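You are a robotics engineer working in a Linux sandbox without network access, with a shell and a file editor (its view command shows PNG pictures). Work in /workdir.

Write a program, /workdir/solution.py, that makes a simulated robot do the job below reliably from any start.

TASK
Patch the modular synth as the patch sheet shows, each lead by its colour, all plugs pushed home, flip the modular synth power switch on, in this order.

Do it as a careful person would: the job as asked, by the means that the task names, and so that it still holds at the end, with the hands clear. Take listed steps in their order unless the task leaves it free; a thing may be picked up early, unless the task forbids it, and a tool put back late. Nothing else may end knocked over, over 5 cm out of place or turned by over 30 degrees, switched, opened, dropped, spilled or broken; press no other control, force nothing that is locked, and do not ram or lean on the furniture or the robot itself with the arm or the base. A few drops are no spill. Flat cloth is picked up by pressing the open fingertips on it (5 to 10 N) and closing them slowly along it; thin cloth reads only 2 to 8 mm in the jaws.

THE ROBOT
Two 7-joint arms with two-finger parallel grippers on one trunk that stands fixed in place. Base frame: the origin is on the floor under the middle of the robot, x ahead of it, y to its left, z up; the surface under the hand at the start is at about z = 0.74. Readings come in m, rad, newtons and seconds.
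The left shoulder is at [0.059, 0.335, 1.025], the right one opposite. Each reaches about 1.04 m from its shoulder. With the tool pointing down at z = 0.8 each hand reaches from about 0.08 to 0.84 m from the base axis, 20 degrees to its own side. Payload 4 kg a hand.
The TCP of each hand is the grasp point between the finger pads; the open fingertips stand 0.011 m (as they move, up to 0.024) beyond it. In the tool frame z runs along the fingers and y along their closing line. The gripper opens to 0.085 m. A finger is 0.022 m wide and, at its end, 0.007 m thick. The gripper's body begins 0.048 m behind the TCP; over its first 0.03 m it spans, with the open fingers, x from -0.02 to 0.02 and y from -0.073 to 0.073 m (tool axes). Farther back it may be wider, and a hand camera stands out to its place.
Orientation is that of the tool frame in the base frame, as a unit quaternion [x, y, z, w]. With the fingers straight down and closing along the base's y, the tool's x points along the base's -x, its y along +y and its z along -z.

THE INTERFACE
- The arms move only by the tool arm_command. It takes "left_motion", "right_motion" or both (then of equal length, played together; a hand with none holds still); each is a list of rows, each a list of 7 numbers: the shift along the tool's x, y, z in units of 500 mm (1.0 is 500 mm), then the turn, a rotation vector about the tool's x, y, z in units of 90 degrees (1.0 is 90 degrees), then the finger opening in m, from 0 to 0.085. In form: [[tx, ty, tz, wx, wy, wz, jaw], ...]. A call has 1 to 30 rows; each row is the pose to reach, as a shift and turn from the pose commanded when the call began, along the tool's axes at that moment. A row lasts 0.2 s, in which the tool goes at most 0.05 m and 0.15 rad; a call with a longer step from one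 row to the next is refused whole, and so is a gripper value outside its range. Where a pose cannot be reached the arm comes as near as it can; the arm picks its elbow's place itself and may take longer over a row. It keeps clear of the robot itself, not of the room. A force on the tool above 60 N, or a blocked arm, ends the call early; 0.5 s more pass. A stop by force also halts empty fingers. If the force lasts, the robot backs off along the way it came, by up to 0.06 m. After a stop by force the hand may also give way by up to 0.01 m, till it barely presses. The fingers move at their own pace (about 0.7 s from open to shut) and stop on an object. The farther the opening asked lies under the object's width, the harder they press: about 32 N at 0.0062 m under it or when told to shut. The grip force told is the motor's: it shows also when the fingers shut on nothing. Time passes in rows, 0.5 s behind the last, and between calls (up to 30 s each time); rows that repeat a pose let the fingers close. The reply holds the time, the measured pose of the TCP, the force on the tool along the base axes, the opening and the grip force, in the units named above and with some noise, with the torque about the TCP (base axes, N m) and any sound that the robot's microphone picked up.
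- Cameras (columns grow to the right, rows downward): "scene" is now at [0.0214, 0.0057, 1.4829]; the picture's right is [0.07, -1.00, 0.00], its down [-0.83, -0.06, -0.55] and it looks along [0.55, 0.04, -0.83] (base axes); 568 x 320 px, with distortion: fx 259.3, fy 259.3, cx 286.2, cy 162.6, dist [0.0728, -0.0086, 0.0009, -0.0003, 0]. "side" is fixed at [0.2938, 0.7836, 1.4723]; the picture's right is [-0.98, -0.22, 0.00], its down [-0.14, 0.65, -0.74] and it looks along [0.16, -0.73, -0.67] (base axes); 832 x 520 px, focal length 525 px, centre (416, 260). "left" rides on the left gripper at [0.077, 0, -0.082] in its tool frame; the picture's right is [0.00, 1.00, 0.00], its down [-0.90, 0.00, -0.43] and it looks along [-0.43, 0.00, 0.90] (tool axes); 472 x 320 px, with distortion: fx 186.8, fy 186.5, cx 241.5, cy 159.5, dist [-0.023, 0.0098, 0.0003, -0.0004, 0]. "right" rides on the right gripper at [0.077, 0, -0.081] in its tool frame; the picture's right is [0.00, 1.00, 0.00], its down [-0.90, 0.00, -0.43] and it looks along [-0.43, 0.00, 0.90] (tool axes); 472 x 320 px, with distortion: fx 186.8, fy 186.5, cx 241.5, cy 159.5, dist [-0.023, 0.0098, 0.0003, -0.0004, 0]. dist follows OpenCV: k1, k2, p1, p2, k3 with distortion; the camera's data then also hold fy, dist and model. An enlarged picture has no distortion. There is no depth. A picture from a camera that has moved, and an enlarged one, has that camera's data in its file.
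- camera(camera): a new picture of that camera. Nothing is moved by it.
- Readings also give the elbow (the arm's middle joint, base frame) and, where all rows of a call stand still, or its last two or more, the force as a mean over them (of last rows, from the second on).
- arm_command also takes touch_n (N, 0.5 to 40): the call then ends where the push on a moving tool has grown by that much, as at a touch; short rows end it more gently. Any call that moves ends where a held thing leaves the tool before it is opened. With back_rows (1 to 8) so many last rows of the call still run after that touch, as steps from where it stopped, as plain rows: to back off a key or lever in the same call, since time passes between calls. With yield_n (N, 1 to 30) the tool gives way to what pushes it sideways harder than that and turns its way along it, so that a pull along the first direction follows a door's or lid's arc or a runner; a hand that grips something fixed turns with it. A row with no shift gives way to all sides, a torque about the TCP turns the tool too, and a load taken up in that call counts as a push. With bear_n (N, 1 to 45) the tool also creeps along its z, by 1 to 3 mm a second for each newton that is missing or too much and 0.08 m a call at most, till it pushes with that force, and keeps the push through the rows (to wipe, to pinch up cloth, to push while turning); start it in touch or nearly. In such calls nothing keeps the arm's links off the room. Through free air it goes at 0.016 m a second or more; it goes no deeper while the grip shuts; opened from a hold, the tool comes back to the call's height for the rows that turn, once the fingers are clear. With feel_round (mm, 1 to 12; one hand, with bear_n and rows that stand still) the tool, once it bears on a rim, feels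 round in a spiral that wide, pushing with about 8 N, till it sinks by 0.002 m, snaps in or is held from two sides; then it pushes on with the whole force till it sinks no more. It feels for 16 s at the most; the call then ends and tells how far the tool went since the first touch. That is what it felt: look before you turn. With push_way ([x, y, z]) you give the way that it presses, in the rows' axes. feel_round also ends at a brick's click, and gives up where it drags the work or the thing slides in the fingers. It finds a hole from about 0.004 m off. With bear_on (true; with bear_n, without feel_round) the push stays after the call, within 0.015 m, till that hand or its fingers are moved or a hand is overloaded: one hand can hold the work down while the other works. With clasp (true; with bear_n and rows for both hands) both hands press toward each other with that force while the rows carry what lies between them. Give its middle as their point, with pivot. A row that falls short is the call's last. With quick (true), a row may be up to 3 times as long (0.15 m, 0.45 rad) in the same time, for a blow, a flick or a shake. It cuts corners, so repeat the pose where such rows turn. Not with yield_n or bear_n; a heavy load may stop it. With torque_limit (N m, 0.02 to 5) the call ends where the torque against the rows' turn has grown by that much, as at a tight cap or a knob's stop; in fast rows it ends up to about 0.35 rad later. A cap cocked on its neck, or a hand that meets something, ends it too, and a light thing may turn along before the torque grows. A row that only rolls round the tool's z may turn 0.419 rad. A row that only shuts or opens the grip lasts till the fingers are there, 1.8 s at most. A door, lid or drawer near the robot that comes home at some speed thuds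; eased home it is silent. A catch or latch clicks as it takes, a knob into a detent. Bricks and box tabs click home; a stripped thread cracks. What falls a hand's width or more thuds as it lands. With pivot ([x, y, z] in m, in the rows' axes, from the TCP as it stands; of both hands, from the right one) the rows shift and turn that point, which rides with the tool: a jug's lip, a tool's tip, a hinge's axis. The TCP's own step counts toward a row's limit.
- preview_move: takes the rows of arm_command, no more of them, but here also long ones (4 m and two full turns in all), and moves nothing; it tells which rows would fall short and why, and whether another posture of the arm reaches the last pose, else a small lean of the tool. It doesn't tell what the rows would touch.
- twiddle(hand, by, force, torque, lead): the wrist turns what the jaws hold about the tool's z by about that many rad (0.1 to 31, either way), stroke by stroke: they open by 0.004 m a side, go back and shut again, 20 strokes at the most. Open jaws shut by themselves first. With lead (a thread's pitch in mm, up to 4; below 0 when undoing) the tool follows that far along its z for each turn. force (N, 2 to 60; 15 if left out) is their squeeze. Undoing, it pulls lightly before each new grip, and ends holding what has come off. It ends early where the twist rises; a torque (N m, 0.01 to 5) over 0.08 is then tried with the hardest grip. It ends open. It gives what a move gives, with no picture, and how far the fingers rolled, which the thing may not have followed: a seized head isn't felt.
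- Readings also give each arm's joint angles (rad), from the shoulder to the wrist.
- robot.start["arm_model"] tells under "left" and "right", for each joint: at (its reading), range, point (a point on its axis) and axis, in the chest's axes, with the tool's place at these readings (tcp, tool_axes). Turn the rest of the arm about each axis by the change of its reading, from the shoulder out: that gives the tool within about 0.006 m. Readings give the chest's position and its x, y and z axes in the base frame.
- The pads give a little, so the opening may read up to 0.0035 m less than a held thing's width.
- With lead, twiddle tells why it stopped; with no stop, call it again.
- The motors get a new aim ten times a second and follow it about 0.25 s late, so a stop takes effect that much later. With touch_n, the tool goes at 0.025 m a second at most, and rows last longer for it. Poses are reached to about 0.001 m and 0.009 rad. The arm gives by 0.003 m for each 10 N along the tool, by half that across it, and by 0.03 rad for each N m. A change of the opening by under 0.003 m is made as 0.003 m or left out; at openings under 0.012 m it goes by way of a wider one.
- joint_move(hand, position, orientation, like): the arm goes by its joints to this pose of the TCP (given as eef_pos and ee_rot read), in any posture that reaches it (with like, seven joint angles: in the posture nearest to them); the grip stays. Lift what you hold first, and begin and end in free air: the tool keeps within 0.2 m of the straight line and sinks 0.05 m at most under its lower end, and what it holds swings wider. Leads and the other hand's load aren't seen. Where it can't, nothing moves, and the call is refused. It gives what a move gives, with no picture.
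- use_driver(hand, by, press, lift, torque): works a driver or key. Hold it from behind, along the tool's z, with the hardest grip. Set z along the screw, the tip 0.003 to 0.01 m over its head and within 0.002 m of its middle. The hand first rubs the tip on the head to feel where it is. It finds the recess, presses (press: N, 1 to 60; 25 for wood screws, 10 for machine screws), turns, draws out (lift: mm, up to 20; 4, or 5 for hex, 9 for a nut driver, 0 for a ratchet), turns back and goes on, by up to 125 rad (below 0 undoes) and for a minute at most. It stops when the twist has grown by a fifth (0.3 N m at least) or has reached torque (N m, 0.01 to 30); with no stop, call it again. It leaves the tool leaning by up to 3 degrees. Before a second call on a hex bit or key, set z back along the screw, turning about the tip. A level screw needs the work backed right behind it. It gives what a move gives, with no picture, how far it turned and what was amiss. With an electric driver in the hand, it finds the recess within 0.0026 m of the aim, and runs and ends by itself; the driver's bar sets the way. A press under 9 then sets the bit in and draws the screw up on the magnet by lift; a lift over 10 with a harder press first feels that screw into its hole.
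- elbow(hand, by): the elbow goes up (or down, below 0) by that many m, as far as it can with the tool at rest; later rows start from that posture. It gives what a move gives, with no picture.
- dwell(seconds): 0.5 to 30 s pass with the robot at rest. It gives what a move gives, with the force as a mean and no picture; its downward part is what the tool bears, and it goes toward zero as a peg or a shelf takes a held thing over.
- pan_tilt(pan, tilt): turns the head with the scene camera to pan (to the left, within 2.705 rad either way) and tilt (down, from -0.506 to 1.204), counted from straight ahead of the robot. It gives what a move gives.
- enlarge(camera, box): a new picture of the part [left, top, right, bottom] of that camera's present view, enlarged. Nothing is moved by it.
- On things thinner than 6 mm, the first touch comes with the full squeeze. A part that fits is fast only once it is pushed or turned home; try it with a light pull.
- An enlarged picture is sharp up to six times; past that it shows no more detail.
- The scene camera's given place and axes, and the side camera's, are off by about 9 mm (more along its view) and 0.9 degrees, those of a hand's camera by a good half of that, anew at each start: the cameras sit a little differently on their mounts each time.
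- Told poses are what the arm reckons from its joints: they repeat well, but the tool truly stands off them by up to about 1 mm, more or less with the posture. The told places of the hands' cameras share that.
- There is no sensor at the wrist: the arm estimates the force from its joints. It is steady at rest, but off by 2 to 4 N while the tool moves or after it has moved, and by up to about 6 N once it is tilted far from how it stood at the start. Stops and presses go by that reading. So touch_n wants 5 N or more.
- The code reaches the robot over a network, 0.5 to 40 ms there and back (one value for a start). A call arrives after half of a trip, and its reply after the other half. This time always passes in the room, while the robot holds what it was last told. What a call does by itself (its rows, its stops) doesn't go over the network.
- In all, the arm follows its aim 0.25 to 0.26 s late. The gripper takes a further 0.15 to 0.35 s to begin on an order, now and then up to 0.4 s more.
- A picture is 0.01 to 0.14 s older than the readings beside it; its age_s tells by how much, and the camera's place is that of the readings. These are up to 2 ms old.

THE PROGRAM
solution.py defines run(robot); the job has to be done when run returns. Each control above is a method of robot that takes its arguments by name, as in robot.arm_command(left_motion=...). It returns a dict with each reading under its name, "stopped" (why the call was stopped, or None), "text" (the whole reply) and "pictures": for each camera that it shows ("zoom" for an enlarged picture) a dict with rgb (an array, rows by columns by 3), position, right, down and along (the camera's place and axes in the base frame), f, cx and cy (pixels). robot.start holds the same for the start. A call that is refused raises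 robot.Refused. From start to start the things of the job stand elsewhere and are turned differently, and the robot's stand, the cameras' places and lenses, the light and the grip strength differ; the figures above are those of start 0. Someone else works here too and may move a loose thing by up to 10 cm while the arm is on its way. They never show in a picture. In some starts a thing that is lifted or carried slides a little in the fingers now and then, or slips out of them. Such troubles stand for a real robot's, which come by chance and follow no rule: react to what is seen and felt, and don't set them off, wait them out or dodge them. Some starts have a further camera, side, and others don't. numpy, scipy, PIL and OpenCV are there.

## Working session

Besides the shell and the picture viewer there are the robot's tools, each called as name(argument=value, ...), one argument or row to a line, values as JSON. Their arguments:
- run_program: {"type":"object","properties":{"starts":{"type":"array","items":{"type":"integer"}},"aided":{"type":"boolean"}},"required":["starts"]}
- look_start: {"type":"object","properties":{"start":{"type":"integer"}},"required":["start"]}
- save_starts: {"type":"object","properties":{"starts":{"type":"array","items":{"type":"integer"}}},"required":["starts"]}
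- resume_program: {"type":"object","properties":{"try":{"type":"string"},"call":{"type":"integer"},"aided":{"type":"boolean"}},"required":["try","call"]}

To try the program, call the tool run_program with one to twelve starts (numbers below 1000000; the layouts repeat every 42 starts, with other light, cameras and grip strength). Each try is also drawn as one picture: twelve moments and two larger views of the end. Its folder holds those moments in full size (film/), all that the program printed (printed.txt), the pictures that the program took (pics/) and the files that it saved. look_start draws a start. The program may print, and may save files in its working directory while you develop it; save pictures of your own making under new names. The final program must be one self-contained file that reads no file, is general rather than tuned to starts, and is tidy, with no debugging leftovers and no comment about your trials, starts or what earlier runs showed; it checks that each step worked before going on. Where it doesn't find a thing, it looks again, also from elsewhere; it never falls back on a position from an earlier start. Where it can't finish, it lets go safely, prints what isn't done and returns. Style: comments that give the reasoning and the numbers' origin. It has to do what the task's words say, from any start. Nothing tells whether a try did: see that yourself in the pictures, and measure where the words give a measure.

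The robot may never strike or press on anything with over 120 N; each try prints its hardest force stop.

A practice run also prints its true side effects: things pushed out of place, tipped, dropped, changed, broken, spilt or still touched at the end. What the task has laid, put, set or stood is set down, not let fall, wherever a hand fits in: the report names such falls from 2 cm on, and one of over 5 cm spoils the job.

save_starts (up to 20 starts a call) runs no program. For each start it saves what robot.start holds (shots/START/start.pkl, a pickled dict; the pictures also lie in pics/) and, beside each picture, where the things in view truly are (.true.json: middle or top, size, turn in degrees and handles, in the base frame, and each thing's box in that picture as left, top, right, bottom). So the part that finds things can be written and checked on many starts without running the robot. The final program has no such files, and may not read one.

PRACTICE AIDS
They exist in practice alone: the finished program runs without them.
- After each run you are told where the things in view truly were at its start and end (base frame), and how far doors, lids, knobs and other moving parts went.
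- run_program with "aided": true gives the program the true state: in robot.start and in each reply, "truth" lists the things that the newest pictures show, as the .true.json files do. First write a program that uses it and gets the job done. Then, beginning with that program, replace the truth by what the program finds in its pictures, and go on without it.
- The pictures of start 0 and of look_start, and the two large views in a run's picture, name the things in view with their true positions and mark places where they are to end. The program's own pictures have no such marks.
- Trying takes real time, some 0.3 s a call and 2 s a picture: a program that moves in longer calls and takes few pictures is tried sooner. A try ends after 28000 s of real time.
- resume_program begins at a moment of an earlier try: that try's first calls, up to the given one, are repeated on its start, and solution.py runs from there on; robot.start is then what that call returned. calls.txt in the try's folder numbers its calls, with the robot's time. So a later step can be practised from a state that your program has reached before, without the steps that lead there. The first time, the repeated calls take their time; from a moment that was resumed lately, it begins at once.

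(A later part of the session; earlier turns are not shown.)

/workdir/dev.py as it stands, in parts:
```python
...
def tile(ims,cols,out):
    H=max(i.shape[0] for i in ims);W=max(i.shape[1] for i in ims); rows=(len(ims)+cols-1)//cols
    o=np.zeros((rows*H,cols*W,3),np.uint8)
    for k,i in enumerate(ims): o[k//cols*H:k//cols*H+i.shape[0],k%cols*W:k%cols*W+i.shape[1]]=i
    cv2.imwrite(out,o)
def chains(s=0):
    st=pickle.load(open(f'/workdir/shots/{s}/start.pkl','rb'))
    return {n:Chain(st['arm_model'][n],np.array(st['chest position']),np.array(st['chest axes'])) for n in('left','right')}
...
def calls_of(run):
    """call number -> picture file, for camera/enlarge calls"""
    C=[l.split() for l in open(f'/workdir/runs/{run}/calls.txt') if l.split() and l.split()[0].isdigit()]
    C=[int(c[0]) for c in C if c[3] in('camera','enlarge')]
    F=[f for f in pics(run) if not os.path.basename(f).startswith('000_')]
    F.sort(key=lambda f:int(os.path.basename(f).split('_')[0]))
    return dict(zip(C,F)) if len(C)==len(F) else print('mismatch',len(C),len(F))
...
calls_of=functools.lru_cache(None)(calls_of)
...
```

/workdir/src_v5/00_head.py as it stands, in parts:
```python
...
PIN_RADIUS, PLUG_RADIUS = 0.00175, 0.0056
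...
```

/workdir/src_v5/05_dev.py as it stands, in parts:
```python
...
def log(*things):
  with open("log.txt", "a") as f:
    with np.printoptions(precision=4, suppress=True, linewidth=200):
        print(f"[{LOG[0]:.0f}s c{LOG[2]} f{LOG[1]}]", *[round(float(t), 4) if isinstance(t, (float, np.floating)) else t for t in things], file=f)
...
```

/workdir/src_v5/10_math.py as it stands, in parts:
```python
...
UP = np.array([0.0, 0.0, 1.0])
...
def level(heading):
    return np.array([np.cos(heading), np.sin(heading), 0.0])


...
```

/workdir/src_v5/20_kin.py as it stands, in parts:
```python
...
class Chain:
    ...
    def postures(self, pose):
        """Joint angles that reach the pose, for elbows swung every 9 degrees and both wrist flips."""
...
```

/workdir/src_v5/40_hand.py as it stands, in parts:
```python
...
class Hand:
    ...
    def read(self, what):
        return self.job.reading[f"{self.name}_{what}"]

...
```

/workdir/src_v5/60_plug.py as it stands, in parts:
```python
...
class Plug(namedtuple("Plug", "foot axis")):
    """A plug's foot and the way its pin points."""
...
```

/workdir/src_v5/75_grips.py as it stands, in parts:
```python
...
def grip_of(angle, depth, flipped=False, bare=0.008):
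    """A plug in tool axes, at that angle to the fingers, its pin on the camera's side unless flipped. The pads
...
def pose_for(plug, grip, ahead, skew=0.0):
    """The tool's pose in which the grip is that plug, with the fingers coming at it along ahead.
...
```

```bash
cd /workdir; ls runs/052_start199/pics | sed -n 1,400p | grep png | tr '\n' ' ' | cut -c1-3000; echo; sed -n 185,202p runs/052_start199/calls.txt | cut -c1-400; ls runs/052_start199/film; cat dev.py
```

```text
000_left.png 000_right.png 000_scene.png 000_side.png 013_scene.png 015_scene.png 019_left.png 021_left.png 025_left.png 029_left.png 034_right.png 037_right.png 040_right.png 044_right.png 046_zoom.png 048_scene.png 049_zoom.png 052_scene.png 053_zoom.png 054_zoom.png 055_zoom.png 056_zoom.png 057_scene.png 058_zoom.png 059_zoom.png 060_zoom.png 061_zoom.png 062_zoom.png 063_zoom.png 064_zoom.png 065_zoom.png 066_zoom.png 073_zoom.png 075_zoom.png 089_zoom.png 090_zoom.png 091_zoom.png 092_zoom.png 093_zoom.png 097_zoom.png 098_zoom.png 1000_zoom.png 1009_zoom.png 100_zoom.png 1010_zoom.png 1011_zoom.png 101_zoom.png 1028_left.png 1029_right.png 1030_zoom.png 1031_zoom.png 1034_zoom.png 1035_zoom.png 1054_zoom.png 1055_scene.png 1056_zoom.png 1057_zoom.png 1058_zoom.png 1059_zoom.png 1060_zoom.png 1061_zoom.png 1062_zoom.png 1063_zoom.png 1064_zoom.png 1068_zoom.png 106_zoom.png 1070_zoom.png 107_zoom.png 1083_zoom.png 1084_zoom.png 1085_zoom.png 1086_zoom.png 1087_zoom.png 108_zoom.png 1091_zoom.png 1092_zoom.png 1094_zoom.png 1095_zoom.png 1099_zoom.png 109_zoom.png 1100_zoom.png 1101_zoom.png 1102_zoom.png 1103_zoom.png 110_zoom.png 1111_left.png 1112_right.png 1113_zoom.png 1114_zoom.png 1117_zoom.png 1118_zoom.png 1132_left.png 1133_right.png 1134_zoom.png 1135_zoom.png 1138_zoom.png 1139_zoom.png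 1156_zoom.png 1157_zoom.png 1158_zoom.png 1159_zoom.png 1160_zoom.png 1161_zoom.png 1162_zoom.png 1163_zoom.png 1164_scene.png 1165_zoom.png 1166_zoom.png 1167_zoom.png 1168_zoom.png 1169_zoom.png 1170_zoom.png 1171_zoom.png 1172_zoom.png 1173_zoom.png 1179_zoom.png 1181_zoom.png 1192_zoom.png 1193_scene.png 1194_left.png 1195_right.png 1196_zoom.png 1202_zoom.png 1203_scene.png 1204_zoom.png 1205_zoom.png 1206_zoom.png 1207_zoom.png 1208_zoom.png 1209_zoom.png 120_left.png 1210_zoom.png 1211_zoom.png 1212_zoom.png 1213_zoom.png 1214_zoom.png 1215_zoom.png 1216_zoom.png 1217_zoom.png 1218_zoom.png 1219_zoom.png 121_right.png 1220_zoom.png 1221_zoom.png 122_zoom.png 1234_zoom.png 1235_scene.png 1236_left.png 1237_zoom.png 1238_right.png 1239_zoom.png 123_zoom.png 1242_zoom.png 1243_scene.png 1244_zoom.png 1245_zoom.png 1246_zoom.png 1247_zoom.png 1248_zoom.png 1249_zoom.png 1250_zoom.png 1251_zoom.png 1252_zoom.png 1253_zoom.png 1254_zoom.png 1255_zoom.png 1256_zoom.png 1257_zoom.png 1258_zoom.png 1259_zoom.png 1260_zoom.png 1261_zoom.png 126_zoom.png 1275_zoom.png 1276_scene.png 1277_left.png 1278_zoom.png 1279_right.png 127_zoom.png 1280_zoom.png 1284_zoom.png 1285_scene.png 1286_zoom.png 1287_zoom.png 1288_zoom.png 1289_zoom.png 1290_zoom.png 1291_zoom.png 1292_zoom.png 1293_zoom.png 1294_zoom.png 1295_zoom.png 1296_zoom.png 1297_zoom.png 1298_zoom.png 1299_zoom.png 1300_zoom.png 1301_zoom.png 1302_zoom.png 1303_zoom.png 

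185 234.0 s enlarge
186 235.8 s arm_command
187 236.9 s arm_command
188 238.3 s arm_command
189 238.3 s enlarge
190 238.4 s enlarge
191 240.8 s joint_move
192 242.1 s joint_move
193 244.0 s joint_move
194 245.3 s joint_move
195 246.4 s joint_move
196 247.8 s joint_move
197 249.2 s joint_move
198 250.3 s joint_move
199 252.0 s arm_command
200 253.3 s arm_command
201 254.2 s joint_move
202 258.2 s dwell
00_0s.png
01_69s.png
02_168s.png
03_324s.png
04_503s.png
05_669s.png
06_940s.png
07_1173s.png
08_1333s.png
09_1389s.png
10_1480s.png
11_1566s.png
import glob,json,pickle,sys,os,time
for _f in sorted(glob.glob('/workdir/src/[0-9]*.py')): exec(compile(open(_f).read(),_f,'exec'))
from cam import lp
np.set_printoptions(precision=4,suppress=True,linewidth=150)
def pics(run): return sorted(glob.glob(f'/workdir/runs/{run}/pics/*.png'))
def load(run):
    """all views of a run as (name, View); zooms get the camera of the nearest wide view"""
    out=[];last={}
    for f in pics(run):
        n=os.path.basename(f)[:-4]; cam=n.split('_')[1]; p=lp(f)
        if cam=='zoom':
            cam=p.get('camera') or min(last,key=lambda c:np.linalg.norm(np.array(last[c])-p['position']))
        else: last[cam]=p['position']
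        out.append((n,View(p,cam,np.zeros(6))))
    return out
def draw(view,pts,col=(0,255,0),img=None,sc=1,r=1):
    img=cv2.resize(view.rgb[...,::-1],None,fx=sc,fy=sc,interpolation=cv2.INTER_CUBIC) if img is None else img
    for p in np.reshape(view.project(pts),(-1,2)):
        if np.all(np.abs(p)<5000): cv2.circle(img,tuple(np.round(((p+.5)*sc-.5)*16).astype(int).tolist()),r*16,col,-1,cv2.LINE_AA,4)
    return img
def tile(ims,cols,out):
    H=max(i.shape[0] for i in ims);W=max(i.shape[1] for i in ims); rows=(len(ims)+cols-1)//cols
    o=np.zeros((rows*H,cols*W,3),np.uint8)
    for k,i in enumerate(ims): o[k//cols*H:k//cols*H+i.shape[0],k%cols*W:k%cols*W+i.shape[1]]=i
    cv2.imwrite(out,o)
def chains(s=0):
    st=pickle.load(open(f'/workdir/shots/{s}/start.pkl','rb'))
    return {n:Chain(st['arm_model'][n],np.array(st['chest position']),np.array(st['chest axes'])) for n in('left','right')}
def state(run,call=9999):
    f=[f for f in sorted(glob.glob(f'/workdir/runs/{run}/state*.pkl')) if int(os.path.basename(f)[5:9])<=call][-1]
    return pickle.load(open(f,'rb'))
def calls_of(run):
    """call number -> picture file, for camera/enlarge calls"""
    C=[l.split() for l in open(f'/workdir/runs/{run}/calls.txt') if l.split() and l.split()[0].isdigit()]
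    C=[int(c[0]) for c in C if c[3] in('camera','enlarge')]
    F=[f for f in pics(run) if not os.path.basename(f).startswith('000_')]
    F.sort(key=lambda f:int(os.path.basename(f).split('_')[0]))
    return dict(zip(C,F)) if len(C)==len(F) else print('mismatch',len(C),len(F))
def vat(run,call,cam):
    st=state(run,call); return View(lp(calls_of(run)[call]),cam,st['mounts'][cam],st['whites'][cam])
def withmask(v,c): return np.hstack([v.rgb[...,::-1],cv2.cvtColor((v.masks[c]*255).astype(np.uint8),cv2.COLOR_GRAY2BGR)])
log=lambda *a: (lambda o: None)(print(f"[{LOG[0]:.0f}s c0 f0]",*[round(float(t),4) if isinstance(t,(float,np.floating)) else t for t in a]))

import functools
calls_of=functools.lru_cache(None)(calls_of)
CAM={'s':'scene','l':'left','r':'right'}
def vv(run,spec):
    return vat(run,int(spec[:-1]),CAM[spec[-1]])
```

```bash
cd /workdir; export OMP_NUM_THREADS=1; cat > cp.py <<'E'
from dev import *
# cp.py RUN cols c1 c2 ...: montage of the pictures taken at these calls (a-b = range)
C=calls_of(sys.argv[1]); cols=int(sys.argv[2]); W=1680//cols
cs=[]
for a in sys.argv[3:]:
    if '-' in a:
        x,y=map(int,a.split('-')); cs+=[c for c in C if x<=c<=y]
    else: cs.append(int(a))
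ims=[]
for c in cs:
    im=cv2.resize(cv2.imread(C[c]),(W,W*5//8),interpolation=cv2.INTER_AREA); cv2.putText(im,str(c),(5,20),0,0.7,(0,0,255),2); ims.append(im)
tile(ims,cols,'v/a.png'); print(cs)
E
python cp.py 052_start199 4 145 174-190 203-207
```

```text
[145, 174, 175, 176, 177, 178, 181, 182, 184, 185, 189, 190, 203, 204, 205, 206, 207]
```

View /workdir/v/a.png

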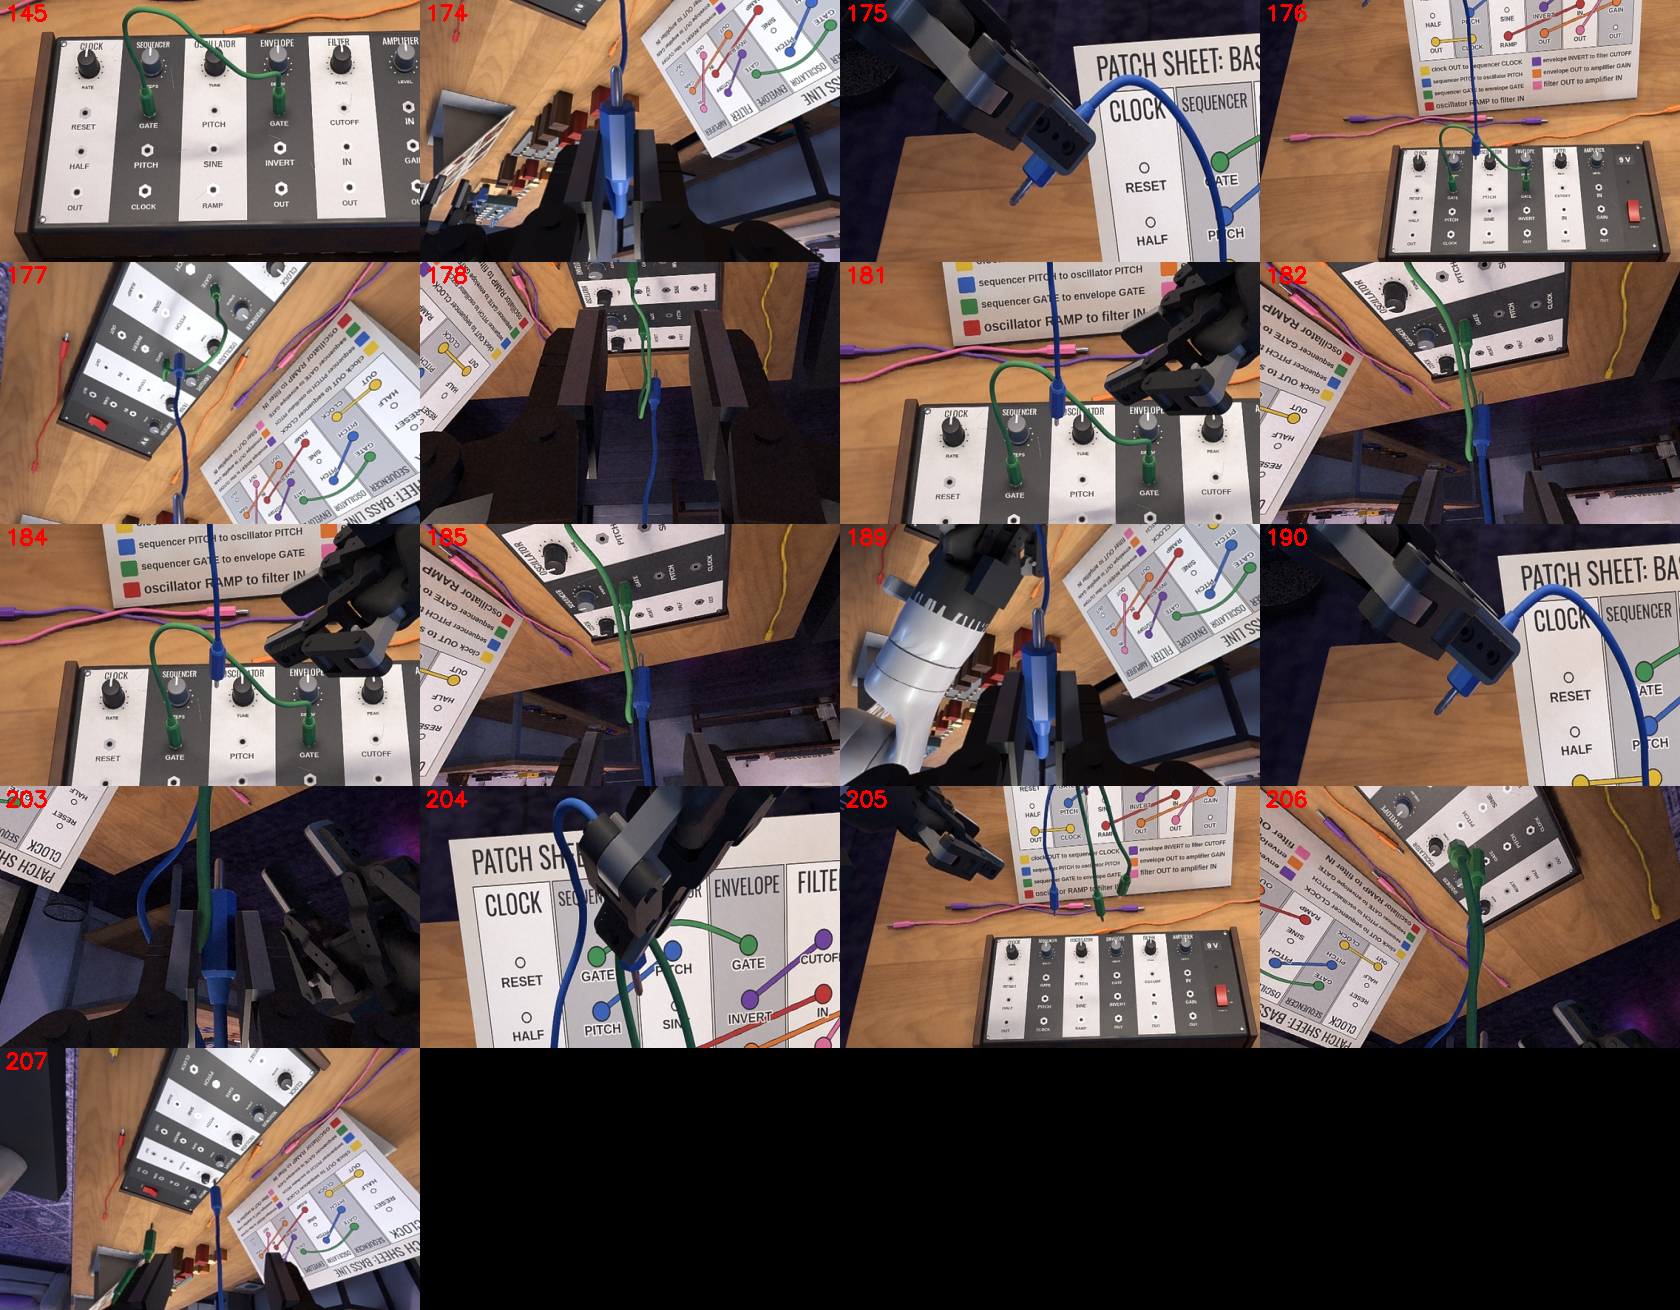

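```bash
cd /workdir; grep -v push runs/052_start199/log.txt | cut -c1-230 | sed -n 90,175p | grep -v -e registered -e snag
```

```text
[301s c246 f25] second left [-0.0416 -0.9991  0.    ] None
[317s c254 f25] synth ['left', 'right'] [-0.764  -0.617   0.0965] -0.0042 0.7039
[317s c256 f25] in_hand left 0.7683 [10.1201 -0.4654 36.7075] 40.5112 0.0029 [38, 28] 0.0115
[317s c256 f26] align True [ 0.147   0.1791 15.4919] [ 0.0032  0.0093 -1.    ]
[320s c260 f26] in_hand left 0.7408 [ 9.9142 -0.8622 37.571 ] 39.279 0.002 [38, 19] 0.0115
[320s c260 f27] height [-0.1355 -0.7509  8.9557] [ 0.0011 -0.0238 -0.9997]
[328s c265 f27] HEARD : snap
[338s c273 f27] synth ['scene'] [-0.4841 -0.211  -0.043 ] 0.0001 0.9844
[338s c276 f27] standing (1, 0) []
[338s c276 f27] STRUCK (1, 0) []
[338s c276 f27] standing (1, 1) [(0.69, 37, 0.1), (0.75, 31, -2.0), (0.81, 38, 1.0)]
[338s c276 f27] standing (2, 0) [(0.59, 31, -0.2), (0.58, 33, 0.1), (0.69, 35, -0.8)]
[338s c279 f27] standing (3, 0) []
[338s c279 f27] STRUCK (3, 0) []
[338s c279 f27] ===== green
[338s c282 f27] standing (1, 0) []
[338s c285 f27] standing (3, 0) []
[338s c286 f27] synth ['scene'] [ 0.0216  0.0055 -0.0402] -0.0 0.9844
[338s c288 f27] sheet [-0.423  -0.0016  0.1664] 0.0125
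[338s c294 f27] loose [(0.86, 0.05, array([ 0.332 , -0.0422,  0.7447])), (0.59, 0.04, array([0.3115, 0.0448, 0.7447]))]
[338s c294 f27] TROUBLE no hand can get at the lead
[345s c297 f27] synth ['scene'] [-0.003   0.0438 -0.0355] 0.0 0.9844
[345s c298 f27] synth ['scene'] [ 0.0414 -0.0397 -0.0362] -0.0 0.9844
[345s c300 f27] sheet [ 0.0579  0.0073 -0.0536] -0.0001
[345s c309 f27] in_air 0.364 [0.6248 0.1217 0.7818] [-0.6813  0.0811  0.7275] [20, 23, 0]
[345s c309 f28] in_air 0.3876 [0.3131 0.0726 0.7781] [-0.1659  0.5442 -0.8224] [0, 30, 14]
[345s c309 f29] in_air 0.3595 [0.4211 0.0576 0.7887] [ 0.6669 -0.6234  0.4082] [0, 0, 30]
[345s c312 f30] in_air 0.8004 [ 0.3076 -0.0377  0.8034] [-0.4024 -0.9093 -0.1062] [29, 36, 38]
[345s c312 f31] in_air 0.7151 [0.3103 0.0446 0.7498] [-0.1325  0.0597 -0.9894] [35, 38, 21]
[345s c312 f32] in_air 0.5328 [ 0.3201 -0.0392  0.7752] [-0.079  -0.7577 -0.6478] [35, 20, 2]
[345s c315 f33] in_air 0.2447 [ 0.316  -0.1153  0.8765] [-0.1882  0.6223 -0.7598] [0, 0, 18]
[345s c315 f34] loose [(0.8, 0.0, array([ 0.3076, -0.0377,  0.8034])), (0.72, 0.0, array([0.3103, 0.0446, 0.7498])), (0.53, 0.0, array([ 0.3201, -0.0392,  0.7752]))]
[345s c315 f34] pick left 5.1118 Plug(foot=array([ 0.3076, -0.0377,  0.8034]), axis=array([-0.4024, -0.9093, -0.1062])) Plug(foot=array([0.0068, 0.    , 0.0385]), axis=array([0.6428, 0.    , 0.766 ])) [ 0.043   0.0971 -0.9943] 0 0
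[369s c322 f34] lying [(0.9328268946675325, array([ 0.0028, -0.0035, -0.    ]), array([-0.3829, -0.9176, -0.1065]), [38])]
[370s c324 f34] lying [(0.9330804276497473, array([-0.0002,  0.0009,  0.    ]), array([-0.3898, -0.9147, -0.1067]), [38])]
[373s c326 f34] touch [0.0007 0.     0.0004] True [-0.5 -0.2  1.3]
[375s c328 f34] gap 0.0111 33.8
[391s c336 f34] in_hand left 0.6312 [13.9399 -0.7621 29.3006] 72.9315 -0.0023 [34, 6] 0.0111
[391s c339 f35] in_air 0.8132 [ 0.4125 -0.0005  0.9525] [-0.0701 -0.7966 -0.6004] [37, 35, 37]
[391s c339 f36] dangles [-0.0116 -0.006  -0.0057]
[391s c339 f36] catch right 12.0019 [0.888  0.4599 0.    ]
[391s c339 f36] TROUBLE the right hand has no clear way
[397s c341 f36] synth ['scene'] [-0.0006  0.0443 -0.0314] 0.0 0.9948
[402s c345 f36] in_hand left 0.6523 [14.3412 -0.7824 29.1028] 73.4737 -0.004 [33, 6] 0.0111
[402s c348 f37] in_air 0.7832 [ 0.4197 -0.0085  0.9479] [-0.0703 -0.7843 -0.6164] [34, 38, 37]
[402s c348 f38] dangles [-0.0111 -0.0053 -0.0058]
[402s c348 f38] catch right 12.6759 [0.8879 0.4599 0.    ]
[402s c348 f38] TROUBLE the right hand has no clear way
[410s c350 f38] synth ['scene'] [ 0.0373 -0.0403 -0.0323] -0.0 0.9948
[414s c354 f38] in_hand left 0.6496 [14.495  -0.3697 29.1053] 72.8149 0.0059 [32, 5] 0.0111
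[414s c357 f39] in_air 0.7844 [ 0.4196 -0.0084  0.9481] [-0.0808 -0.7977 -0.5977] [35, 38, 37]
[414s c357 f40] dangles [-0.0104 -0.005  -0.0059]
[414s c357 f40] catch right 13.508 [0.888  0.4599 0.    ]
[414s c357 f40] TROUBLE the right hand has no clear way
[421s c359 f40] synth ['scene'] [-0.005   0.0435 -0.0277] 0.0 0.9948
[428s c364 f40] in_hand left 0.5846 [17.5501 -0.0819 30.0838] 73.4937 0.0002 [14, 12] 0.0111
[428s c367 f41] in_air 0.7659 [ 0.4361 -0.0067  0.9483] [ 0.2341 -0.7862 -0.5719] [36, 37, 36]
[428s c367 f42] dangles [-0.0027 -0.0066 -0.0062]
[428s c367 f42] catch right 14.0561 [0.6104 0.7921 0.    ]
[439s c372 f42] in_air 0.4186 [ 0.4324 -0.0106  0.9507] [ 0.3374 -0.6971 -0.6326] [0, 38]
[443s c375 f43] in_air 0.424 [ 0.4362 -0.0108  0.9481] [ 0.2929 -0.7301 -0.6174] [0, 38]
[447s c378 f44] in_air 0.4156 [ 0.4298 -0.0109  0.9524] [ 0.2693 -0.7437 -0.6119] [0, 38]
[450s c381 f45] in_air 0.4164 [ 0.4316 -0.0108  0.9512] [ 0.2427 -0.7585 -0.6048] [0, 38]
[454s c384 f46] in_air 0.4174 [ 0.4321 -0.011   0.9508] [ 0.2236 -0.7733 -0.5933] [0, 38]
[458s c387 f47] in_air 0.4226 [ 0.4383 -0.011   0.9467] [ 0.248  -0.7548 -0.6072] [0, 37]
[462s c388 f48] TROUBLE the dangling plug is not to be seen at rest
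[464s c391 f48] synth ['scene'] [0. 0. 0.] 0.0 0.0
[464s c393 f48] synth ['scene'] [ -88.9679 -670.9081   -0.0007] -0.739 0.0052
[464s c395 f48] synth ['left'] [ 221.7373 -675.6435    0.0012] -0.227 0.125
[464s c397 f48] synth ['right'] [ 1.4285 -0.0077 -0.0305] 0.0038 0.9944
[472s c402 f48] in_hand left 0.632 [18.2974 -0.0343 27.8391] 69.411 0.018 [19, 10] 0.0111
[472s c405 f49] in_air 0.6583 [ 0.4459 -0.0028  0.948 ] [ 0.438  -0.6605 -0.6098] [22, 26, 34]
[472s c405 f50] dangles [ 0.0054 -0.0105 -0.0061]
[472s c405 f50] catch right 12.1656 [0.299  0.9542 0.    ]
[478s c409 f50] in_air 0.4302 [ 0.4532 -0.0017  0.9426] [ 0.5301 -0.5704 -0.6274] [0, 37]
[482s c412 f51] in_air 0.4417 [ 0.4528 -0.0025  0.9428] [ 0.4373 -0.6948 -0.571 ] [0, 38]
[486s c415 f52] in_air 0.4426 [ 0.4517 -0.0029  0.9438] [ 0.4318 -0.7047 -0.5629] [0, 38]
[490s c418 f53] in_air 0.4335 [ 0.4527 -0.0024  0.9429] [ 0.435  -0.6961 -0.5711] [0, 38]
[493s c421 f54] in_air 0.4385 [ 0.4539 -0.0019  0.9418] [ 0.4428 -0.6856 -0.5779] [0, 37]
[497s c424 f55] in_air 0.441 [ 0.4508 -0.0032  0.9445] [ 0.4297 -0.7061 -0.5628] [0, 38]
[501s c425 f56] TROUBLE the dangling plug is not to be seen at rest
[503s c428 f56] synth ['scene'] [ 9.4505 -0.6461  0.0027] -0.0 0.0208
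```

```bash
cd /workdir; export OMP_NUM_THREADS=1; cat > t62.py <<'E'
import glob,re,numpy as np
rows=[]
for f in sorted(glob.glob('runs/0[35][82]_*/log.txt')):
    L=open(f).read().split('\n')
    for i,l in enumerate(L):
        if ' dangles ' in l:
            a=[x for x in L[max(0,i-3):i] if 'in_hand' in x]; b=[x for x in L[max(0,i-2):i] if 'in_air' in x]
            if a and b:
                ang=float(re.search(r'\] ([-\d.]+) ',a[-1].split('in_hand')[1]).group(1))
                foot=[float(x) for x in re.search(r'\[([^\]]+)\]',b[-1].split('in_air')[1]).group(1).split()]
                rows.append((ang,*foot))
R=np.array(rows)
for lo,hi in((-130,-75),(-75,0),(0,50),(50,75),(75,130)):
    m=(R[:,0]>lo)&(R[:,0]<=hi)
    if m.any(): print(lo,hi,m.sum(),np.percentile(R[m,3],[0,10,50,90,100]).round(3))
E
python t62.py
```

```text
-75 0 1 [0.961 0.961 0.961 0.961 0.961]
0 50 112 [0.954 0.959 0.964 0.985 0.989]
50 75 8 [0.948 0.948 0.948 0.952 0.952]
75 130 22 [0.921 0.923 0.928 0.936 0.946]
```

```bash
cd /workdir; export OMP_NUM_THREADS=1; python cp.py 052_start199 4 286 335-339 365-372 1131-1140; grep -v push runs/052_start199/log.txt | cut -c1-200 | grep -e TROUBLE -e ===== -e HEARD -e STOPPED -e "pick " -e "loose" -e "let d" | sed -n 18,90p | cut -c1-170
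```

```text
[286, 335, 336, 337, 338, 339, 365, 366, 367, 371, 372, 1136, 1137, 1138, 1139, 1140]
[345s c315 f34] loose [(0.8, 0.0, array([ 0.3076, -0.0377,  0.8034])), (0.72, 0.0, array([0.3103, 0.0446, 0.7498])), (0.53, 0.0, array([ 0.3201, -0.0392,  0.7752]))]
[345s c315 f34] pick left 5.1118 Plug(foot=array([ 0.3076, -0.0377,  0.8034]), axis=array([-0.4024, -0.9093, -0.1062])) Plug(foot=array([0.0068, 0.    , 0.0385]), axis=ar
[391s c339 f36] TROUBLE the right hand has no clear way
[402s c348 f38] TROUBLE the right hand has no clear way
[414s c357 f40] TROUBLE the right hand has no clear way
[462s c388 f48] TROUBLE the dangling plug is not to be seen at rest
[501s c425 f56] TROUBLE the dangling plug is not to be seen at rest
[542s c462 f64] TROUBLE the dangling plug is not to be seen at rest
[563s c475 f64] ===== purple
[568s c486 f64] loose [(0.88, 0.07, array([0.6182, 0.2705, 0.7444])), (0.87, 0.05, array([ 0.5861, -0.0919,  0.7445]))]
[568s c486 f64] pick left 8.0296 Plug(foot=array([0.6182, 0.2705, 0.7444]), axis=array([ 0.0666,  0.9978, -0.0006])) Plug(foot=array([0.019 , 0.    , 0.0199]), axis=array
[591s c502 f64] HEARD : thud
[622s c528 f69] let dangle left 0.1
[666s c570 f77] HEARD : snap
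[689s c590 f79] HEARD : snap
[696s c595 f79] ===== red
[707s c607 f79] loose [(0.82, 0.0, array([ 0.2816, -0.1218,  0.7445])), (0.79, 0.0, array([ 0.284 , -0.4847,  0.7445])), (0.68, 0.0, array([ 0.2815, -0.12  ,  0.7445]))]
[707s c607 f79] pick right 7.8237 Plug(foot=array([ 0.284 , -0.4847,  0.7445]), axis=array([ 0.0101, -0.9999, -0.0001])) Plug(foot=array([0.019 , 0.    , 0.0199]), axis=a
[764s c652 f85] let dangle right 0.1
[812s c699 f94] HEARD : snap
[833s c718 f96] HEARD : snap
[842s c724 f96] ===== pink
[848s c735 f96] loose [(0.75, 0.08, array([ 0.5878, -0.1393,  0.7446]))]
[848s c735 f96] pick right 9.5373 Plug(foot=array([ 0.5878, -0.1393,  0.7446]), axis=array([ 0.4017, -0.9158,  0.0002])) Plug(foot=array([0.0163, 0.    , 0.0321]), axis=a
[906s c780 f102] let dangle right 0.1
[952s c823 f110] HEARD : snap
[974s c845 f113] HEARD : snap
[981s c850 f113] ===== orange
[992s c862 f113] loose [(0.69, 0.0, array([ 0.5923, -0.3622,  0.7448]))]
[992s c862 f113] pick right 6.3855 Plug(foot=array([ 0.5923, -0.3622,  0.7448]), axis=array([ 0.1505, -0.9886, -0.0001])) Plug(foot=array([0.019 , 0.    , 0.0199]), axis=
[1046s c906 f119] let dangle right 0.1
[1118s c965 f128] HEARD : snap
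[1144s c986 f130] HEARD : snap
[1150s c991 f130] ===== yellow
[1173s c1007 f130] loose [(0.81, 0.01, array([0.2543, 0.3839, 0.7447])), (0.89, 0.04, array([0.2464, 0.0219, 0.7447]))]
[1173s c1007 f130] pick left 6.0744 Plug(foot=array([0.2543, 0.3839, 0.7447]), axis=array([0.0191, 0.9998, 0.0001])) Plug(foot=array([0.0068, 0.    , 0.0385]), axis=array
[1251s c1068 f138] HEARD : snap
[1272s c1088 f140] HEARD : snap
[1293s c1106 f140] ===== green
[1293s c1115 f140] loose [(0.8, 0.01, array([0.3013, 0.18  , 0.7446])), (0.71, 0.0, array([0.2759, 0.2176, 0.7445])), (0.77, 0.02, array([0.3011, 0.1788, 0.7446]))]
[1293s c1115 f140] pick right 13.0547 Plug(foot=array([0.3013, 0.18  , 0.7446]), axis=array([-0.1382, -0.9904, -0.0001])) Plug(foot=array([0.0163, 0.    , 0.0321]), axis=
[1317s c1131 f140] STOPPED stopped in row 3 (right hand): the held thing left the tool; the commanded pose is now the measured one
[1317s c1131 f140] TROUBLE the plug slipped from the right hand
[1333s c1163 f146] loose [(0.78, 0.01, array([0.3021, 0.1774, 0.7445])), (0.69, 0.0, array([0.2706, 0.2105, 0.7445])), (0.78, 0.01, array([0.3023, 0.1771, 0.7445]))]
[1333s c1163 f146] pick right 12.2078 Plug(foot=array([0.3021, 0.1774, 0.7445]), axis=array([ 0.0426, -0.9991,  0.0001])) Plug(foot=array([0.0163, 0.    , 0.0321]), axis=
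[1353s c1170 f146] TROUBLE joint_move was refused (it found no way there; nothing moved)
[1366s c1200 f152] loose [(0.78, 0.0, array([0.3021, 0.1777, 0.7445])), (0.7, 0.0, array([0.2702, 0.2105, 0.7445])), (0.77, 0.01, array([0.3023, 0.1772, 0.7445]))]
[1366s c1200 f152] pick right 12.1692 Plug(foot=array([0.3021, 0.1777, 0.7445]), axis=array([ 0.0388, -0.9992, -0.0001])) Plug(foot=array([0.0163, 0.    , 0.0321]), axis=
[1385s c1208 f152] TROUBLE joint_move was refused (it found no way there; nothing moved)
[1399s c1239 f158] loose [(0.52, 0.0, array([0.2917, 0.1732, 0.7711])), (0.69, 0.0, array([0.2703, 0.2104, 0.7445]))]
[1399s c1239 f158] pick right 8.1978 Plug(foot=array([0.2703, 0.2104, 0.7445]), axis=array([-0.9964, -0.0847, -0.    ])) Plug(foot=array([0.019 , 0.    , 0.0199]), axis=a
[1425s c1253 f158] TROUBLE the fingers missed the plug
[1438s c1278 f164] loose [(0.78, 0.01, array([0.3018, 0.1777, 0.7444])), (0.73, 0.0, array([0.2698, 0.2106, 0.7444])), (0.77, 0.01, array([0.3017, 0.1777, 0.7444]))]
[1438s c1278 f164] pick right 12.7933 Plug(foot=array([0.3018, 0.1777, 0.7444]), axis=array([ 0.0293, -0.9996, -0.    ])) Plug(foot=array([0.0163, 0.    , 0.0321]), axis=
[1465s c1293 f164] TROUBLE the fingers missed the plug
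[1480s c1323 f170] loose [(0.61, 0.0, array([0.3023, 0.1763, 0.7476])), (0.7, 0.0, array([0.2674, 0.2023, 0.7444])), (0.63, 0.0, array([0.267 , 0.2022, 0.7444]))]
[1480s c1323 f170] pick right 8.414 Plug(foot=array([0.2674, 0.2023, 0.7444]), axis=array([-0.9679, -0.2513, -0.0005])) Plug(foot=array([0.019 , 0.    , 0.0199]), axis=ar
[1506s c1337 f170] TROUBLE the fingers missed the plug
[1520s c1363 f176] loose [(0.59, 0.0, array([0.2912, 0.1703, 0.7748])), (0.69, 0.0, array([0.2668, 0.2039, 0.7444]))]
[1520s c1363 f176] pick right 8.6181 Plug(foot=array([0.2668, 0.2039, 0.7444]), axis=array([-0.9738, -0.2273, -0.0006])) Plug(foot=array([0.019 , 0.    , 0.0199]), axis=a
[1546s c1377 f176] TROUBLE the fingers missed the plug
```

View /workdir/v/a.png

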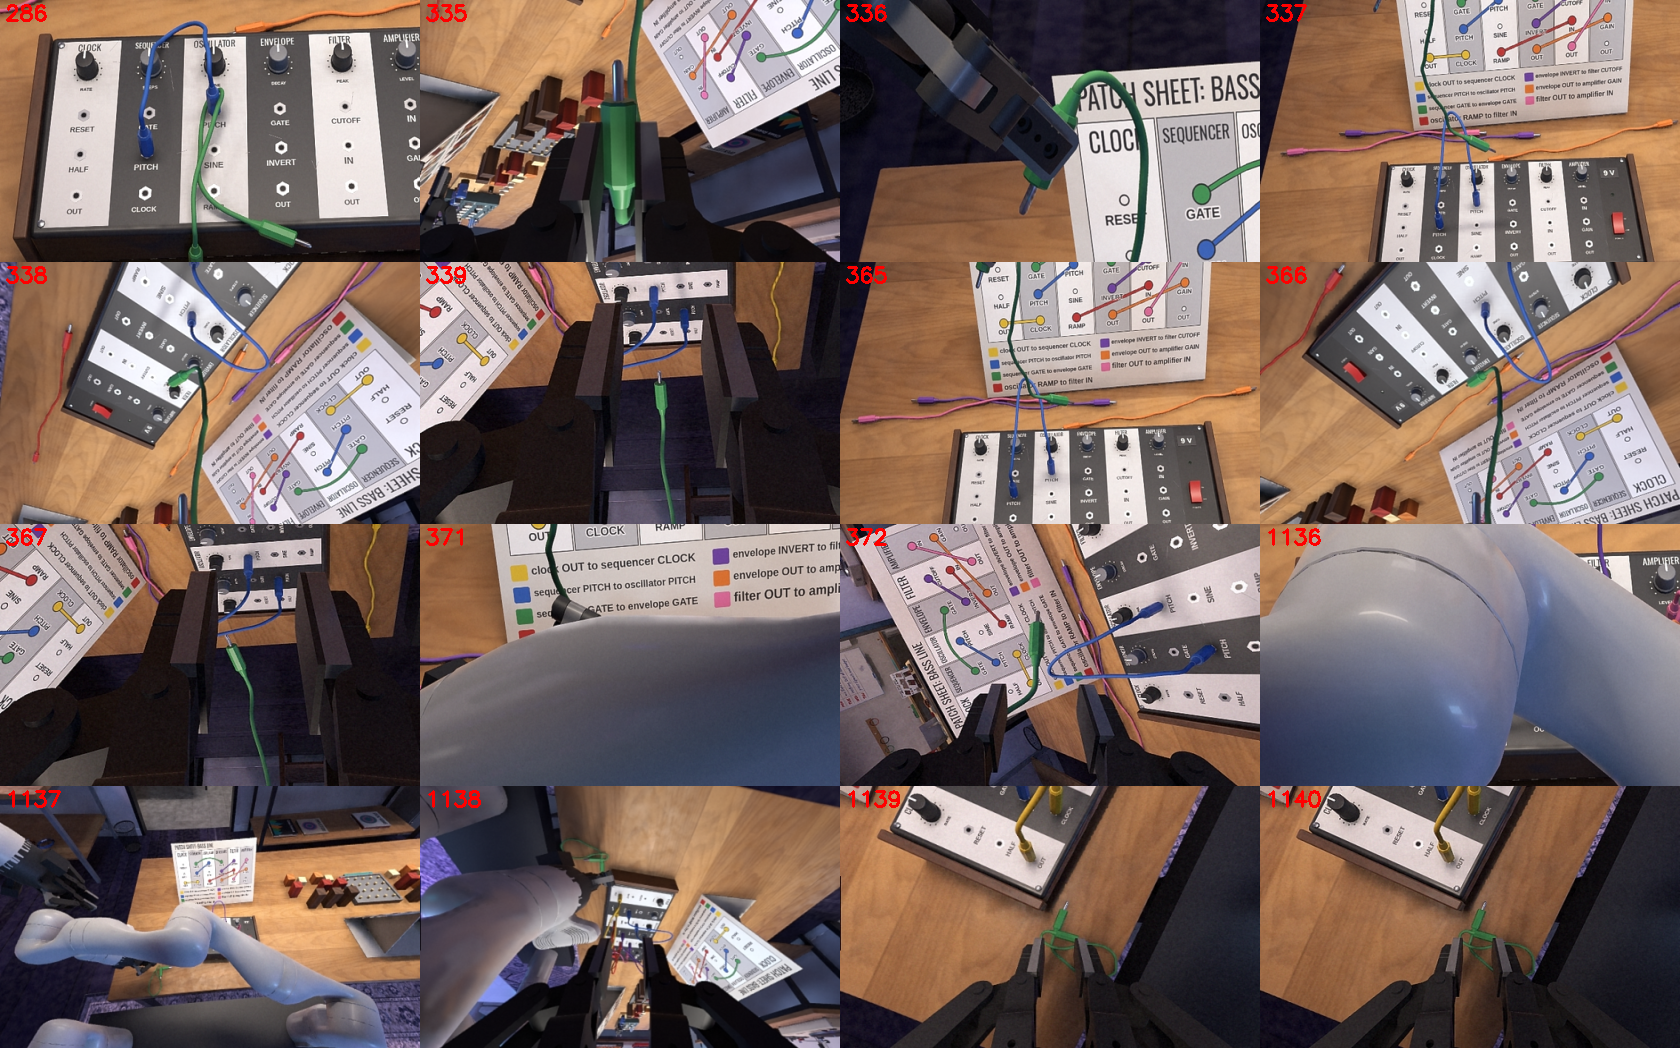

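```bash
cd /workdir; export OMP_NUM_THREADS=1
cat > t63.py <<'E'
from dev import *
C=chains(0)
for name,side in(('left',1),('right',-1)):
  for ang,tl in((40,30),(65,30),(90,30),(90,45)):
    for flip in (False,True):
      if flip and ang==40: continue
      grip=grip_of(np.radians(ang),PLUG_RADIUS-0.001,flip)
      out=[]
      for H in(0.40,0.42,0.44,0.46):
        best=[]
        for y in(-0.12,0.05,0.25):
          ahead=level(-side*np.radians(55)); lean=np.radians(ang-tl); b=0
          for x in np.arange(0.36,0.7,0.01):
            plug=Plug(np.array([x,y,0.802+H]),-np.cos(lean)*UP-np.sin(lean)*ahead)
            pose=pose_for(plug,grip,np.cos(lean)*ahead-np.sin(lean)*UP)
            q=C[name].postures(pose)
            if len(q): b=x
          best.append(round(b,2))
        out.append(best)
      print(name,ang,tl,flip,*[' '.join(f'{v:.2f}' for v in o)+' |' for o in out])
E
python t63.py; cat t13.py; cat fake.py | head -120
```

```text
left 40 30 False 0.61 0.69 0.69 | 0.58 0.67 0.68 | 0.56 0.65 0.66 | 0.53 0.62 0.64 |
left 65 30 False 0.59 0.68 0.69 | 0.57 0.66 0.68 | 0.55 0.64 0.66 | 0.52 0.62 0.64 |
left 65 30 True 0.59 0.68 0.69 | 0.57 0.66 0.68 | 0.55 0.64 0.66 | 0.52 0.62 0.64 |
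left 90 30 False 0.59 0.68 0.69 | 0.57 0.66 0.68 | 0.55 0.64 0.66 | 0.52 0.62 0.64 |
left 90 30 True 0.59 0.68 0.69 | 0.57 0.66 0.68 | 0.55 0.64 0.66 | 0.52 0.62 0.64 |
left 90 45 False 0.69 0.69 0.69 | 0.69 0.69 0.69 | 0.68 0.69 0.69 | 0.66 0.69 0.69 |
left 90 45 True 0.69 0.69 0.69 | 0.69 0.69 0.69 | 0.68 0.69 0.69 | 0.66 0.69 0.69 |
right 40 30 False 0.69 0.65 0.48 | 0.68 0.63 0.45 | 0.66 0.61 0.42 | 0.64 0.58 0.37 |
right 65 30 False 0.69 0.64 0.46 | 0.67 0.62 0.43 | 0.65 0.59 0.39 | 0.63 0.57 0.00 |
right 65 30 True 0.69 0.64 0.46 | 0.67 0.62 0.43 | 0.65 0.59 0.39 | 0.63 0.57 0.00 |
right 90 30 False 0.69 0.64 0.46 | 0.68 0.62 0.43 | 0.66 0.60 0.40 | 0.64 0.57 0.00 |
right 90 30 True 0.69 0.64 0.46 | 0.68 0.62 0.43 | 0.66 0.60 0.40 | 0.64 0.57 0.00 |
right 90 45 False 0.69 0.69 0.63 | 0.69 0.69 0.61 | 0.69 0.69 0.58 | 0.69 0.69 0.56 |
right 90 45 True 0.69 0.69 0.63 | 0.69 0.69 0.61 | 0.69 0.69 0.58 | 0.69 0.69 0.56 |
from fake import *
import io,contextlib,dev
PATCH=dict(green=[(1,0),(3,0)],blue=[(1,1),(2,0)],purple=[(3,1),(4,0)],red=[(2,2),(4,1)],pink=[(4,2),(5,0)],orange=[(3,2),(5,1)],yellow=[(0,2),(1,2)])
def layout(n):
    F=Fake(n); j=Job(F); v=j.eyes.lenses['scene']; P=j.room.panel=find_panel(v); j.room.sheet=find_sheet(v,j.room); j.plugs={}
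    T={}
    for f in glob.glob(f'shots/{n}/pics/*.true.json'):
        for t in json.load(open(f))['things']:
            if t['name'].endswith(' plug'): T.setdefault(t['name'].split()[0],set()).add(tuple(t['centre']))
    for c in PATCH:
        pts=np.array(sorted(T.get(c,[])))
        if len(pts)!=2: pts=P.place({'pink':[[-.38,.19,0],[-.03,.16,0]],'orange':[[.02,.17,0],[.37,.15,0]],'purple':[[-.38,.15,0],[-.03,.19,0]],'yellow':[[-.44,-.15,0],[-.1,-.15,0]],'green':[[-.42,-.11,0],[-.08,-.12,0]]}.get(c,[[0,-.13,0],[.35,-.13,0]]))
        pts[:,2]=j.room.table+PLUG_RADIUS; a=unit(pts[0]-pts[1]); j.plugs[c]=[Plug(pts[0]+.008*a,a),Plug(pts[1]-.008*a,-a)]
    return F,j
def _fl(s):
    for h in s.job.hands.values(): s.job.park(h)
    return [(0,p) for p in s.job.plugs[s.colour]]
Sight.find_loose=_fl
Survey.follow_synth=lambda s:None
Snag.find=lambda s:[]
Sight.look_again=lambda s,h,p:p
Sight.dangling=lambda s,cameras,near,half,step:Plug(near-.015*UP,-UP)
Sight.settled=lambda s,c,p:p
Sight.check_grip=lambda s,h:None
class L(Lead):
    def insert(s,hand):
        hand.nudge(-.026*UP); s.room.plugged[s.jacks[hand]]=s.colour; s.job.home.add(s.jacks[hand]); s.let_go(hand)
Eyes.zoom=lambda *a:None
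dev.checkpoint=lambda *a:None
for n in map(int,sys.argv[2:]):
    F,j=layout(n); t0=time.time(); out=io.StringIO(); res=[]
    with contextlib.redirect_stdout(out):
        for h in j.hands.values(): j.park(h)
        for c in patching_order(PATCH):
            print('=====',c)
            L(j,c,PATCH[c]).patch()
            if not j.home.issuperset(PATCH[c]):
                res.append(f'{c}: {j.last_trouble}')
                for h in j.hands.values():
                    h.held=None; j.room.plugged.update({k:c for k in PATCH[c]})
                    F.set(h.name,np.array(F.start[h.name+'_joint angles'])); j.reading=F.r; h.aim=h.pose
    txt=out.getvalue()
    if sys.argv[1]=='v': print('\n'.join(l[:170] for l in txt.split('\n') if not any(k in l for k in('gap','touch','dangles'))))
    print(n,j.room.panel.origin[:2].round(2),'sim',round(F.t),'calls',F.n,'cpu',round(time.time()-t0),'short',txt.count('short'),'swap',txt.count('let dangle'),'nowatch',txt.count('] None'),'skew',txt.count('skew')-txt.count('skew 0 '),'pinned',txt.count('pinned True'),'tr',{l.split('TROUBLE')[1] for l in txt.split('\n') if 'TROUBLE' in l} or '',res or '',flush=True)
from dev import *
class Fake:
    """kinematic stand-in"""
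    class Refused(Exception): pass
    def __init__(s,n):
        s.start=pickle.load(open(f'/workdir/shots/{n}/start.pkl','rb')); s.r=dict(s.start); s.C=chains(n); s.t=0; s.n=0
    def set(s,h,q):
        p,R=(a[0] for a in s.C[h].forward(q[None])[:2]); s.t+=.5+3*abs(q-s.r[h+'_joint angles']).max(); s.n+=1
        s.r=dict(s.r); s.r.update({h+'_joint angles':q,h+'_eef_pos':p,h+'_ee_rot':Rotation.from_matrix(R).as_quat(),'time_s':s.t,'stopped':None,'text':''}); return s.r
    def joint_move(s,hand,position,orientation,like): return s.set(hand,np.array(like))
    def arm_command(s,left_motion=None,right_motion=None,**k):
        h='left' if left_motion else 'right'; rows=left_motion or right_motion; c=s.C[h]; q=np.array(s.r[h+'_joint angles'],float)
        p,R=(a[0] for a in c.forward(q[None])[:2]); short=False
        for row in rows:
            g=Pose(p+R@np.array(row[:3])*.5,R@rotation(np.array(row[3:6])*np.pi/2))
            for _ in range(6):
                pp,rot,pts,ax=(a[0] for a in c.forward(q[None])); miss=np.r_[g.p-pp,turn_of(g.R@rot.T)]
                J=np.c_[np.cross(ax,pp-pts),ax]; q=np.clip(q+J@np.linalg.solve(J.T@J+1e-4*np.eye(6),miss),c.low,c.high)
        if norm(miss)>.003: print('   short',h,miss,q)
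        s.set(h,q); s.r[h+'_finger_gap']=max(rows[-1][6],.0112); return s.r
    def dwell(s,seconds): return s.r
```

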